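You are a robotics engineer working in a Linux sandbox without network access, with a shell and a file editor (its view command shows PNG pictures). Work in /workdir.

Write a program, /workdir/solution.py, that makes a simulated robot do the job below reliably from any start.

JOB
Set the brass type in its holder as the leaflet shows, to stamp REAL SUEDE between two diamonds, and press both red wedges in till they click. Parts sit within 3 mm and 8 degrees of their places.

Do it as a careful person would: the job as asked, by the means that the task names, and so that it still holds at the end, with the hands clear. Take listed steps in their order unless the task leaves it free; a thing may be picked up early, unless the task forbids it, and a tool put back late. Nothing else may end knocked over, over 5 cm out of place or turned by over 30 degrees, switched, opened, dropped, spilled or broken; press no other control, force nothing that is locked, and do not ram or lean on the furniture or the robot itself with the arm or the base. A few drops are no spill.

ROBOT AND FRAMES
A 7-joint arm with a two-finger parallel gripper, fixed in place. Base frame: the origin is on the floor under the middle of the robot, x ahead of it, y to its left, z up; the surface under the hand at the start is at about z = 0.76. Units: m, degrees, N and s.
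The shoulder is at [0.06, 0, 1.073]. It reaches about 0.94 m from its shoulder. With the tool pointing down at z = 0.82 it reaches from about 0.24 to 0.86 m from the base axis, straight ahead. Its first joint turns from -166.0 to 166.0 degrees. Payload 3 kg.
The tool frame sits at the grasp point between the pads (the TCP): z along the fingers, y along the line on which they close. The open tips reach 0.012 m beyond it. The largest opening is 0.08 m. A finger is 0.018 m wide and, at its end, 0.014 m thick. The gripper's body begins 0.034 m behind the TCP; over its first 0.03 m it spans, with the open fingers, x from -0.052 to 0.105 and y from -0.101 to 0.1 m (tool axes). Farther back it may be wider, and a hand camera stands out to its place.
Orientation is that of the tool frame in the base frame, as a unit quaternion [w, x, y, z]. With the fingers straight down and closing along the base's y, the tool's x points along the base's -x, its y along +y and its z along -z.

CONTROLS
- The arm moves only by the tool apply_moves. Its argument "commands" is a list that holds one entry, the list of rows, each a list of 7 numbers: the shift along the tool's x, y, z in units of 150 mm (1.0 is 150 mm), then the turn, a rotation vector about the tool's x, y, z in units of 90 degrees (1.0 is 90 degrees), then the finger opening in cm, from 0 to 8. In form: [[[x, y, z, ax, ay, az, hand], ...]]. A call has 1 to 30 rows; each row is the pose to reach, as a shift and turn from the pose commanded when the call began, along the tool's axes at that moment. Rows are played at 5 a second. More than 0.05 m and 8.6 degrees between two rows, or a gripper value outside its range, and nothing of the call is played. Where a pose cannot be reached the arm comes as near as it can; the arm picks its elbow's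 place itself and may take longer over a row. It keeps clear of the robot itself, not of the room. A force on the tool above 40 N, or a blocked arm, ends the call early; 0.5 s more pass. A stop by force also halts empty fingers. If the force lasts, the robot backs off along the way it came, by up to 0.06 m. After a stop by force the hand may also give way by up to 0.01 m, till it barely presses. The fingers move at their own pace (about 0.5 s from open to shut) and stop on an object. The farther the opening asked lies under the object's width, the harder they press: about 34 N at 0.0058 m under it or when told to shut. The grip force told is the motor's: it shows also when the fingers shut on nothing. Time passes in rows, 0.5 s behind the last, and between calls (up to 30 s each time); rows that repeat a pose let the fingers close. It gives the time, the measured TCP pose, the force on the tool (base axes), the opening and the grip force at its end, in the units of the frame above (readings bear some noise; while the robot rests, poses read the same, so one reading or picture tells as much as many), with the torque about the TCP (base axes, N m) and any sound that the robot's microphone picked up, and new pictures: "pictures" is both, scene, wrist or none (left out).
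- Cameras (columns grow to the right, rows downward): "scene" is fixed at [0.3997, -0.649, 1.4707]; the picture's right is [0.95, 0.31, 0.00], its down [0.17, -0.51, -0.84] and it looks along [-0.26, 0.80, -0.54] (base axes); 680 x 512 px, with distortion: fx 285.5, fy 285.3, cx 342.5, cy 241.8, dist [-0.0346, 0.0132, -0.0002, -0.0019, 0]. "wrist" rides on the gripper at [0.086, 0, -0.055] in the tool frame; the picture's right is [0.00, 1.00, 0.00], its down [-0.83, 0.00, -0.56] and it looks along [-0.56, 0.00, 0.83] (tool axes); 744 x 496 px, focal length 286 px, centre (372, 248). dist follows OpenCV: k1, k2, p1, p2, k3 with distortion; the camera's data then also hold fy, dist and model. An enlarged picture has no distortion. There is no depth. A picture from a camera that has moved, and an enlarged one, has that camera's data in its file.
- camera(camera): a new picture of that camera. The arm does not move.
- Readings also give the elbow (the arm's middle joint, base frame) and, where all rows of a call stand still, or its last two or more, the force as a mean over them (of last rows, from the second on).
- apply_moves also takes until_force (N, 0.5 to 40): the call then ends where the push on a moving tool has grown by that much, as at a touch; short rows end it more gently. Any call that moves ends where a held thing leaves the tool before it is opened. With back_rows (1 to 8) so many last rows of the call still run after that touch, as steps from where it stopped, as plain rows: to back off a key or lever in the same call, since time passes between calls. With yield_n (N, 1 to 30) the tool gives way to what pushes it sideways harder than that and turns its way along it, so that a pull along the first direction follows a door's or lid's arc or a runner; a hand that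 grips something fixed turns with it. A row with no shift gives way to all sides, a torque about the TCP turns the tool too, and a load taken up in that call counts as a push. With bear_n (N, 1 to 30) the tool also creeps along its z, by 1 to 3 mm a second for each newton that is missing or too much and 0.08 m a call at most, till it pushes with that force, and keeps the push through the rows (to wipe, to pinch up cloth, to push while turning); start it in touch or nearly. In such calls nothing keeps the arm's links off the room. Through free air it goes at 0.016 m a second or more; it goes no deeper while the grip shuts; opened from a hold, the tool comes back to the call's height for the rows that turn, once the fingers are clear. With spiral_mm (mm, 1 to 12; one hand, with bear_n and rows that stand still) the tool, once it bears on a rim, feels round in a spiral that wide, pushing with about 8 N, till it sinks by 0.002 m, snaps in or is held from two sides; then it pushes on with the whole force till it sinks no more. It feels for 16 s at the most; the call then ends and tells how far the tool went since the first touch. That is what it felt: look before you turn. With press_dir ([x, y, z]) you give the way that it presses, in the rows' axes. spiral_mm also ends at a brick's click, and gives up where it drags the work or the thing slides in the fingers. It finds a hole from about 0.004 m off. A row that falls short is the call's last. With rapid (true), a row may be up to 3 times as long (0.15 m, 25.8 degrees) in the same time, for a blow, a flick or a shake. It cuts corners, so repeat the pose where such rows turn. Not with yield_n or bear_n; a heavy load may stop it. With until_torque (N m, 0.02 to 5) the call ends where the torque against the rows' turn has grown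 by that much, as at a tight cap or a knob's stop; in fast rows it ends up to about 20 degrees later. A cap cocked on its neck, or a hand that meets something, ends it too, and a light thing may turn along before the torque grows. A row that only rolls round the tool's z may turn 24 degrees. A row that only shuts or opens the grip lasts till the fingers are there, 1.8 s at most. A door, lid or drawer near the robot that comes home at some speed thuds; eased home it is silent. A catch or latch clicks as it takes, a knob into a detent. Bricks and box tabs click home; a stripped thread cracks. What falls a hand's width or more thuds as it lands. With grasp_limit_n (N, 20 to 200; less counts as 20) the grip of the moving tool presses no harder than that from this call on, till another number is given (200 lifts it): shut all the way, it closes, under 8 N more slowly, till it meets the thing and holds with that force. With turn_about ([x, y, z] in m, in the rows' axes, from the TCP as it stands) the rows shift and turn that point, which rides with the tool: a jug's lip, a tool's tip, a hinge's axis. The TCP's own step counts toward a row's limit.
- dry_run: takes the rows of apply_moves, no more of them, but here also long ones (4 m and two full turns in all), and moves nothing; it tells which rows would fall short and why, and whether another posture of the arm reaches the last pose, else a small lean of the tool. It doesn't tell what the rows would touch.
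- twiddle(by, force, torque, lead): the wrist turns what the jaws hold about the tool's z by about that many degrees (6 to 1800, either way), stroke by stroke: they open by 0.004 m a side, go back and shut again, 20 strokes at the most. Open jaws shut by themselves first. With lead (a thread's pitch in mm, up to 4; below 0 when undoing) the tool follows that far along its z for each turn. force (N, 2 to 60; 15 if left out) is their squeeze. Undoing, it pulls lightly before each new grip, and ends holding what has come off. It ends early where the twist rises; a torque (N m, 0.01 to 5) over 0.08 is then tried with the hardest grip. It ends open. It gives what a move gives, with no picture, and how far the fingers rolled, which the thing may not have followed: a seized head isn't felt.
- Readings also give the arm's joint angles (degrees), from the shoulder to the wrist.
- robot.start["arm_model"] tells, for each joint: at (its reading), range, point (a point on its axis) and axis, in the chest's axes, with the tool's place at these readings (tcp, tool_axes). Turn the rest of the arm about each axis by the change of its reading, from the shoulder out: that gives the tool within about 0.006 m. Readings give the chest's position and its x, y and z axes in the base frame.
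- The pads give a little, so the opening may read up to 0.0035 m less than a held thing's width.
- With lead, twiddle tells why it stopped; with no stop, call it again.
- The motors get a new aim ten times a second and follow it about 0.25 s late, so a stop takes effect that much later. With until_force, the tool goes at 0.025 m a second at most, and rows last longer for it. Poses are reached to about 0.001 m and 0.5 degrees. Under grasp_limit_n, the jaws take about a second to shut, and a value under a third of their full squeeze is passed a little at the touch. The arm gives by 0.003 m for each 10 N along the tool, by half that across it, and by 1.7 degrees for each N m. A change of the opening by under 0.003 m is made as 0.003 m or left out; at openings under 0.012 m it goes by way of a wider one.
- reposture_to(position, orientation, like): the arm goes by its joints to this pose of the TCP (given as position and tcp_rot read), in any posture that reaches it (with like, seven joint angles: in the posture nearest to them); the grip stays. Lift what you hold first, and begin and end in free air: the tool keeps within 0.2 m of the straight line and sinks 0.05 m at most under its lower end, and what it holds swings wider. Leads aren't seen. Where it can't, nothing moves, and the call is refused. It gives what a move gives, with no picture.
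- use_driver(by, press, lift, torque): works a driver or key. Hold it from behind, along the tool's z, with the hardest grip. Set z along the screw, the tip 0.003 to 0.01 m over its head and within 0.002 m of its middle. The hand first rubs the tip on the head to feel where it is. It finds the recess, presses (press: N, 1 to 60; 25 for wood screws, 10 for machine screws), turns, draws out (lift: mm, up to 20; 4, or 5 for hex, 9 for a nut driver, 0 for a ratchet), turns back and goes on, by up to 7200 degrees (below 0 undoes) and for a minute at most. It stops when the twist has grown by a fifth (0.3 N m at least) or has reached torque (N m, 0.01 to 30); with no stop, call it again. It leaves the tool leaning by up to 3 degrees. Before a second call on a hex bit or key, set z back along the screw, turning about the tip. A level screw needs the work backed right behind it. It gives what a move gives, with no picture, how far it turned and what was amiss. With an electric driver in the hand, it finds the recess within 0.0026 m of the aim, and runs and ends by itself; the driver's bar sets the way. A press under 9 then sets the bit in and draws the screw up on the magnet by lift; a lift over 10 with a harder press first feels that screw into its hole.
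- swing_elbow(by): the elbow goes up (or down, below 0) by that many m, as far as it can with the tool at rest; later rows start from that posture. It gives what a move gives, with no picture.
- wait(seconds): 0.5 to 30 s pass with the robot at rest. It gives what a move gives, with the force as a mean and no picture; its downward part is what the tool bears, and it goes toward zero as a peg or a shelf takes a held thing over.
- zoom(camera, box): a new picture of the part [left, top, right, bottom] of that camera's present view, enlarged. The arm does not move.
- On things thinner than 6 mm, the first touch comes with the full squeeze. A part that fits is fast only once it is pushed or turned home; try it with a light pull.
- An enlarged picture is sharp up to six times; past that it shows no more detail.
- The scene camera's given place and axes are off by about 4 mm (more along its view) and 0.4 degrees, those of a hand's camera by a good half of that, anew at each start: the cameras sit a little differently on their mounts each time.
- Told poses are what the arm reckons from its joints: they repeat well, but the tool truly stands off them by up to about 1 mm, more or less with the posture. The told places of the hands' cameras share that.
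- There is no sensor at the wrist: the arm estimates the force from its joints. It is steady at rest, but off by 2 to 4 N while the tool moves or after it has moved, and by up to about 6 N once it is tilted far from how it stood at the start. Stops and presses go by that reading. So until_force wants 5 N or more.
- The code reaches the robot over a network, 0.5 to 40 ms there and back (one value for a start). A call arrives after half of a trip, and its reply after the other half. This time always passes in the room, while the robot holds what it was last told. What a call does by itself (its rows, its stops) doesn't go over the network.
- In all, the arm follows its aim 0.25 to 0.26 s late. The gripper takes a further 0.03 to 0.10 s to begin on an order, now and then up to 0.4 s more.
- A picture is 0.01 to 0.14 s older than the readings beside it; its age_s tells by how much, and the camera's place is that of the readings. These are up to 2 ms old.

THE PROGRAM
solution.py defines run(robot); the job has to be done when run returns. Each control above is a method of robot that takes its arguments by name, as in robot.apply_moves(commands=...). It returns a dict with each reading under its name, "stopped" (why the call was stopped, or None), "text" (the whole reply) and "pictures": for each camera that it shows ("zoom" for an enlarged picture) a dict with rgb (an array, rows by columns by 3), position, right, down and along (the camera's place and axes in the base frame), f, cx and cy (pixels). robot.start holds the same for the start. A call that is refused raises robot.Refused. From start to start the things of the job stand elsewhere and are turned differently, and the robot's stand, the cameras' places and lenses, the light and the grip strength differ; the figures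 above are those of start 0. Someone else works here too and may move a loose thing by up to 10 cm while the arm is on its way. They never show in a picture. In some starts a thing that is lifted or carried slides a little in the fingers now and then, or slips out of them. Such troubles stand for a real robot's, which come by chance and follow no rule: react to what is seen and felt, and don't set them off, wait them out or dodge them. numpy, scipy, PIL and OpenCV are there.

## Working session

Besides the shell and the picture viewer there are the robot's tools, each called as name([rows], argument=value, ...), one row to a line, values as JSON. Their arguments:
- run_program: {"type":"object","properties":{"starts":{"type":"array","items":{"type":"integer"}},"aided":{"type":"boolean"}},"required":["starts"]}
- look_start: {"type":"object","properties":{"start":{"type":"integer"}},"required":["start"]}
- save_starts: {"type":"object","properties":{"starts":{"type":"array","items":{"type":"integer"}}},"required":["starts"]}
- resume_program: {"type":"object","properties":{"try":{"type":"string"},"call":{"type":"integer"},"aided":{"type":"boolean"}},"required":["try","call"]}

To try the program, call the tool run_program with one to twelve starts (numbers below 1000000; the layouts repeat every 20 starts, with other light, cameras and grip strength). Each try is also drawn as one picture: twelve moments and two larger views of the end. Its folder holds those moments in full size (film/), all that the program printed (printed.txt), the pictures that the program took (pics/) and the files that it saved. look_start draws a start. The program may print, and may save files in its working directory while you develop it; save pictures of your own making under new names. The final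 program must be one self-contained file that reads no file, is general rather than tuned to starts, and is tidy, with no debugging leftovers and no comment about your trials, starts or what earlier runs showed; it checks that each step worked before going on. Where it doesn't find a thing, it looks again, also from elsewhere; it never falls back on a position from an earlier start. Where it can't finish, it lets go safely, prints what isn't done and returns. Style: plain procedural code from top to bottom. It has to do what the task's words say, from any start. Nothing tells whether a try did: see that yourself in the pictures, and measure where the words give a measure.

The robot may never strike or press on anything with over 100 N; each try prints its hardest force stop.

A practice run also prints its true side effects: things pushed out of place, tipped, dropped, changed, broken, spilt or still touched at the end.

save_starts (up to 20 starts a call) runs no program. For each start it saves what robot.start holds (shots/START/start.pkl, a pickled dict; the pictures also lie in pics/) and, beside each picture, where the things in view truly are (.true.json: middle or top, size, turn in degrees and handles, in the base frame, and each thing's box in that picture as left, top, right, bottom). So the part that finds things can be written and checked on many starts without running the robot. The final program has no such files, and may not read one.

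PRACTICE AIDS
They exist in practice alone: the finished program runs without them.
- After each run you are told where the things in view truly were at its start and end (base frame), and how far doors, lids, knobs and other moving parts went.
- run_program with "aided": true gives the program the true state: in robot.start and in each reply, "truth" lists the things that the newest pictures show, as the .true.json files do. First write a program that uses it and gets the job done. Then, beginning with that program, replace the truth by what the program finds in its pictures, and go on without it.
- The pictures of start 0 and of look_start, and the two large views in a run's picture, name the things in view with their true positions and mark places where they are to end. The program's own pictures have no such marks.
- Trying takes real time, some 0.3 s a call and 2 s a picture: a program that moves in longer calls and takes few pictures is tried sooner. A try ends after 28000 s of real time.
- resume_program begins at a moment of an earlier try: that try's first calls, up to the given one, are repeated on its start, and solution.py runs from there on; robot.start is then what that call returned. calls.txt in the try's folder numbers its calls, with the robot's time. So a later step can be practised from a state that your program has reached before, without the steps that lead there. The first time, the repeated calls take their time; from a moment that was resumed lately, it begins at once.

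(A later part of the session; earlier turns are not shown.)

View /workdir/pics/end033.png

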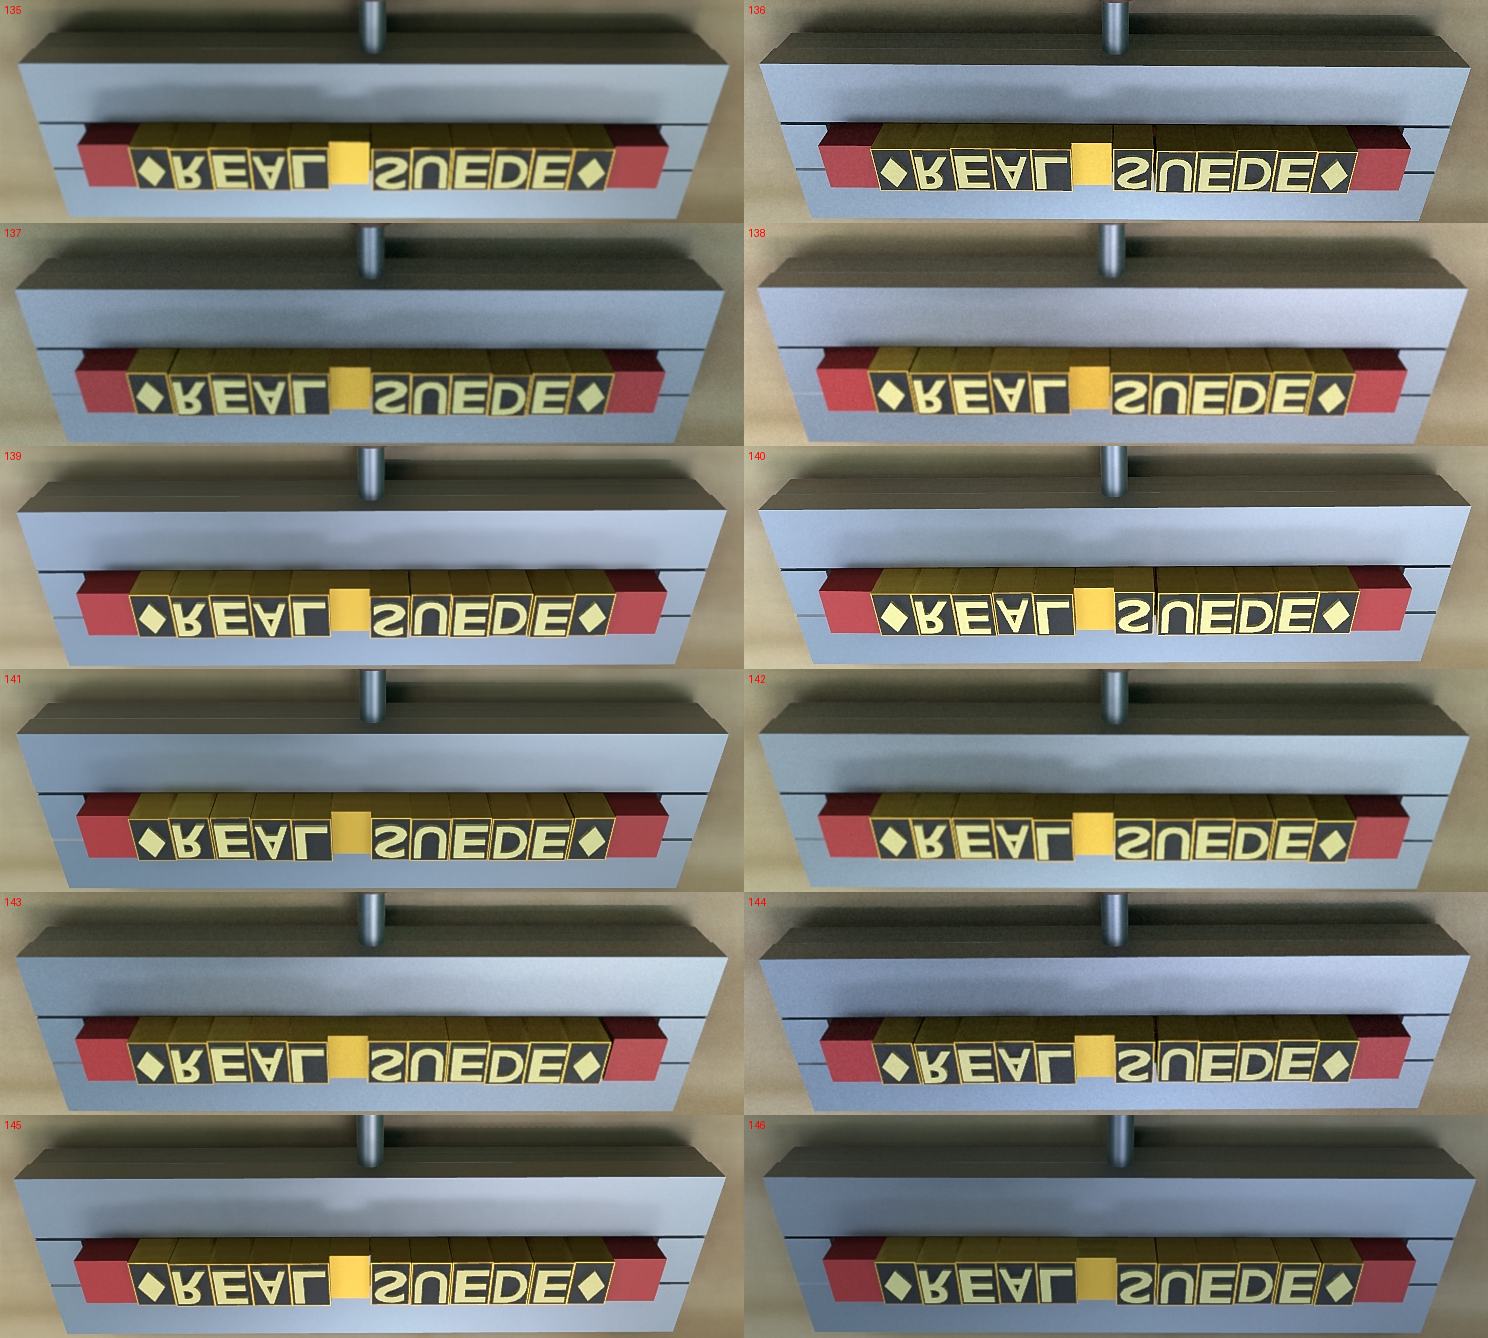

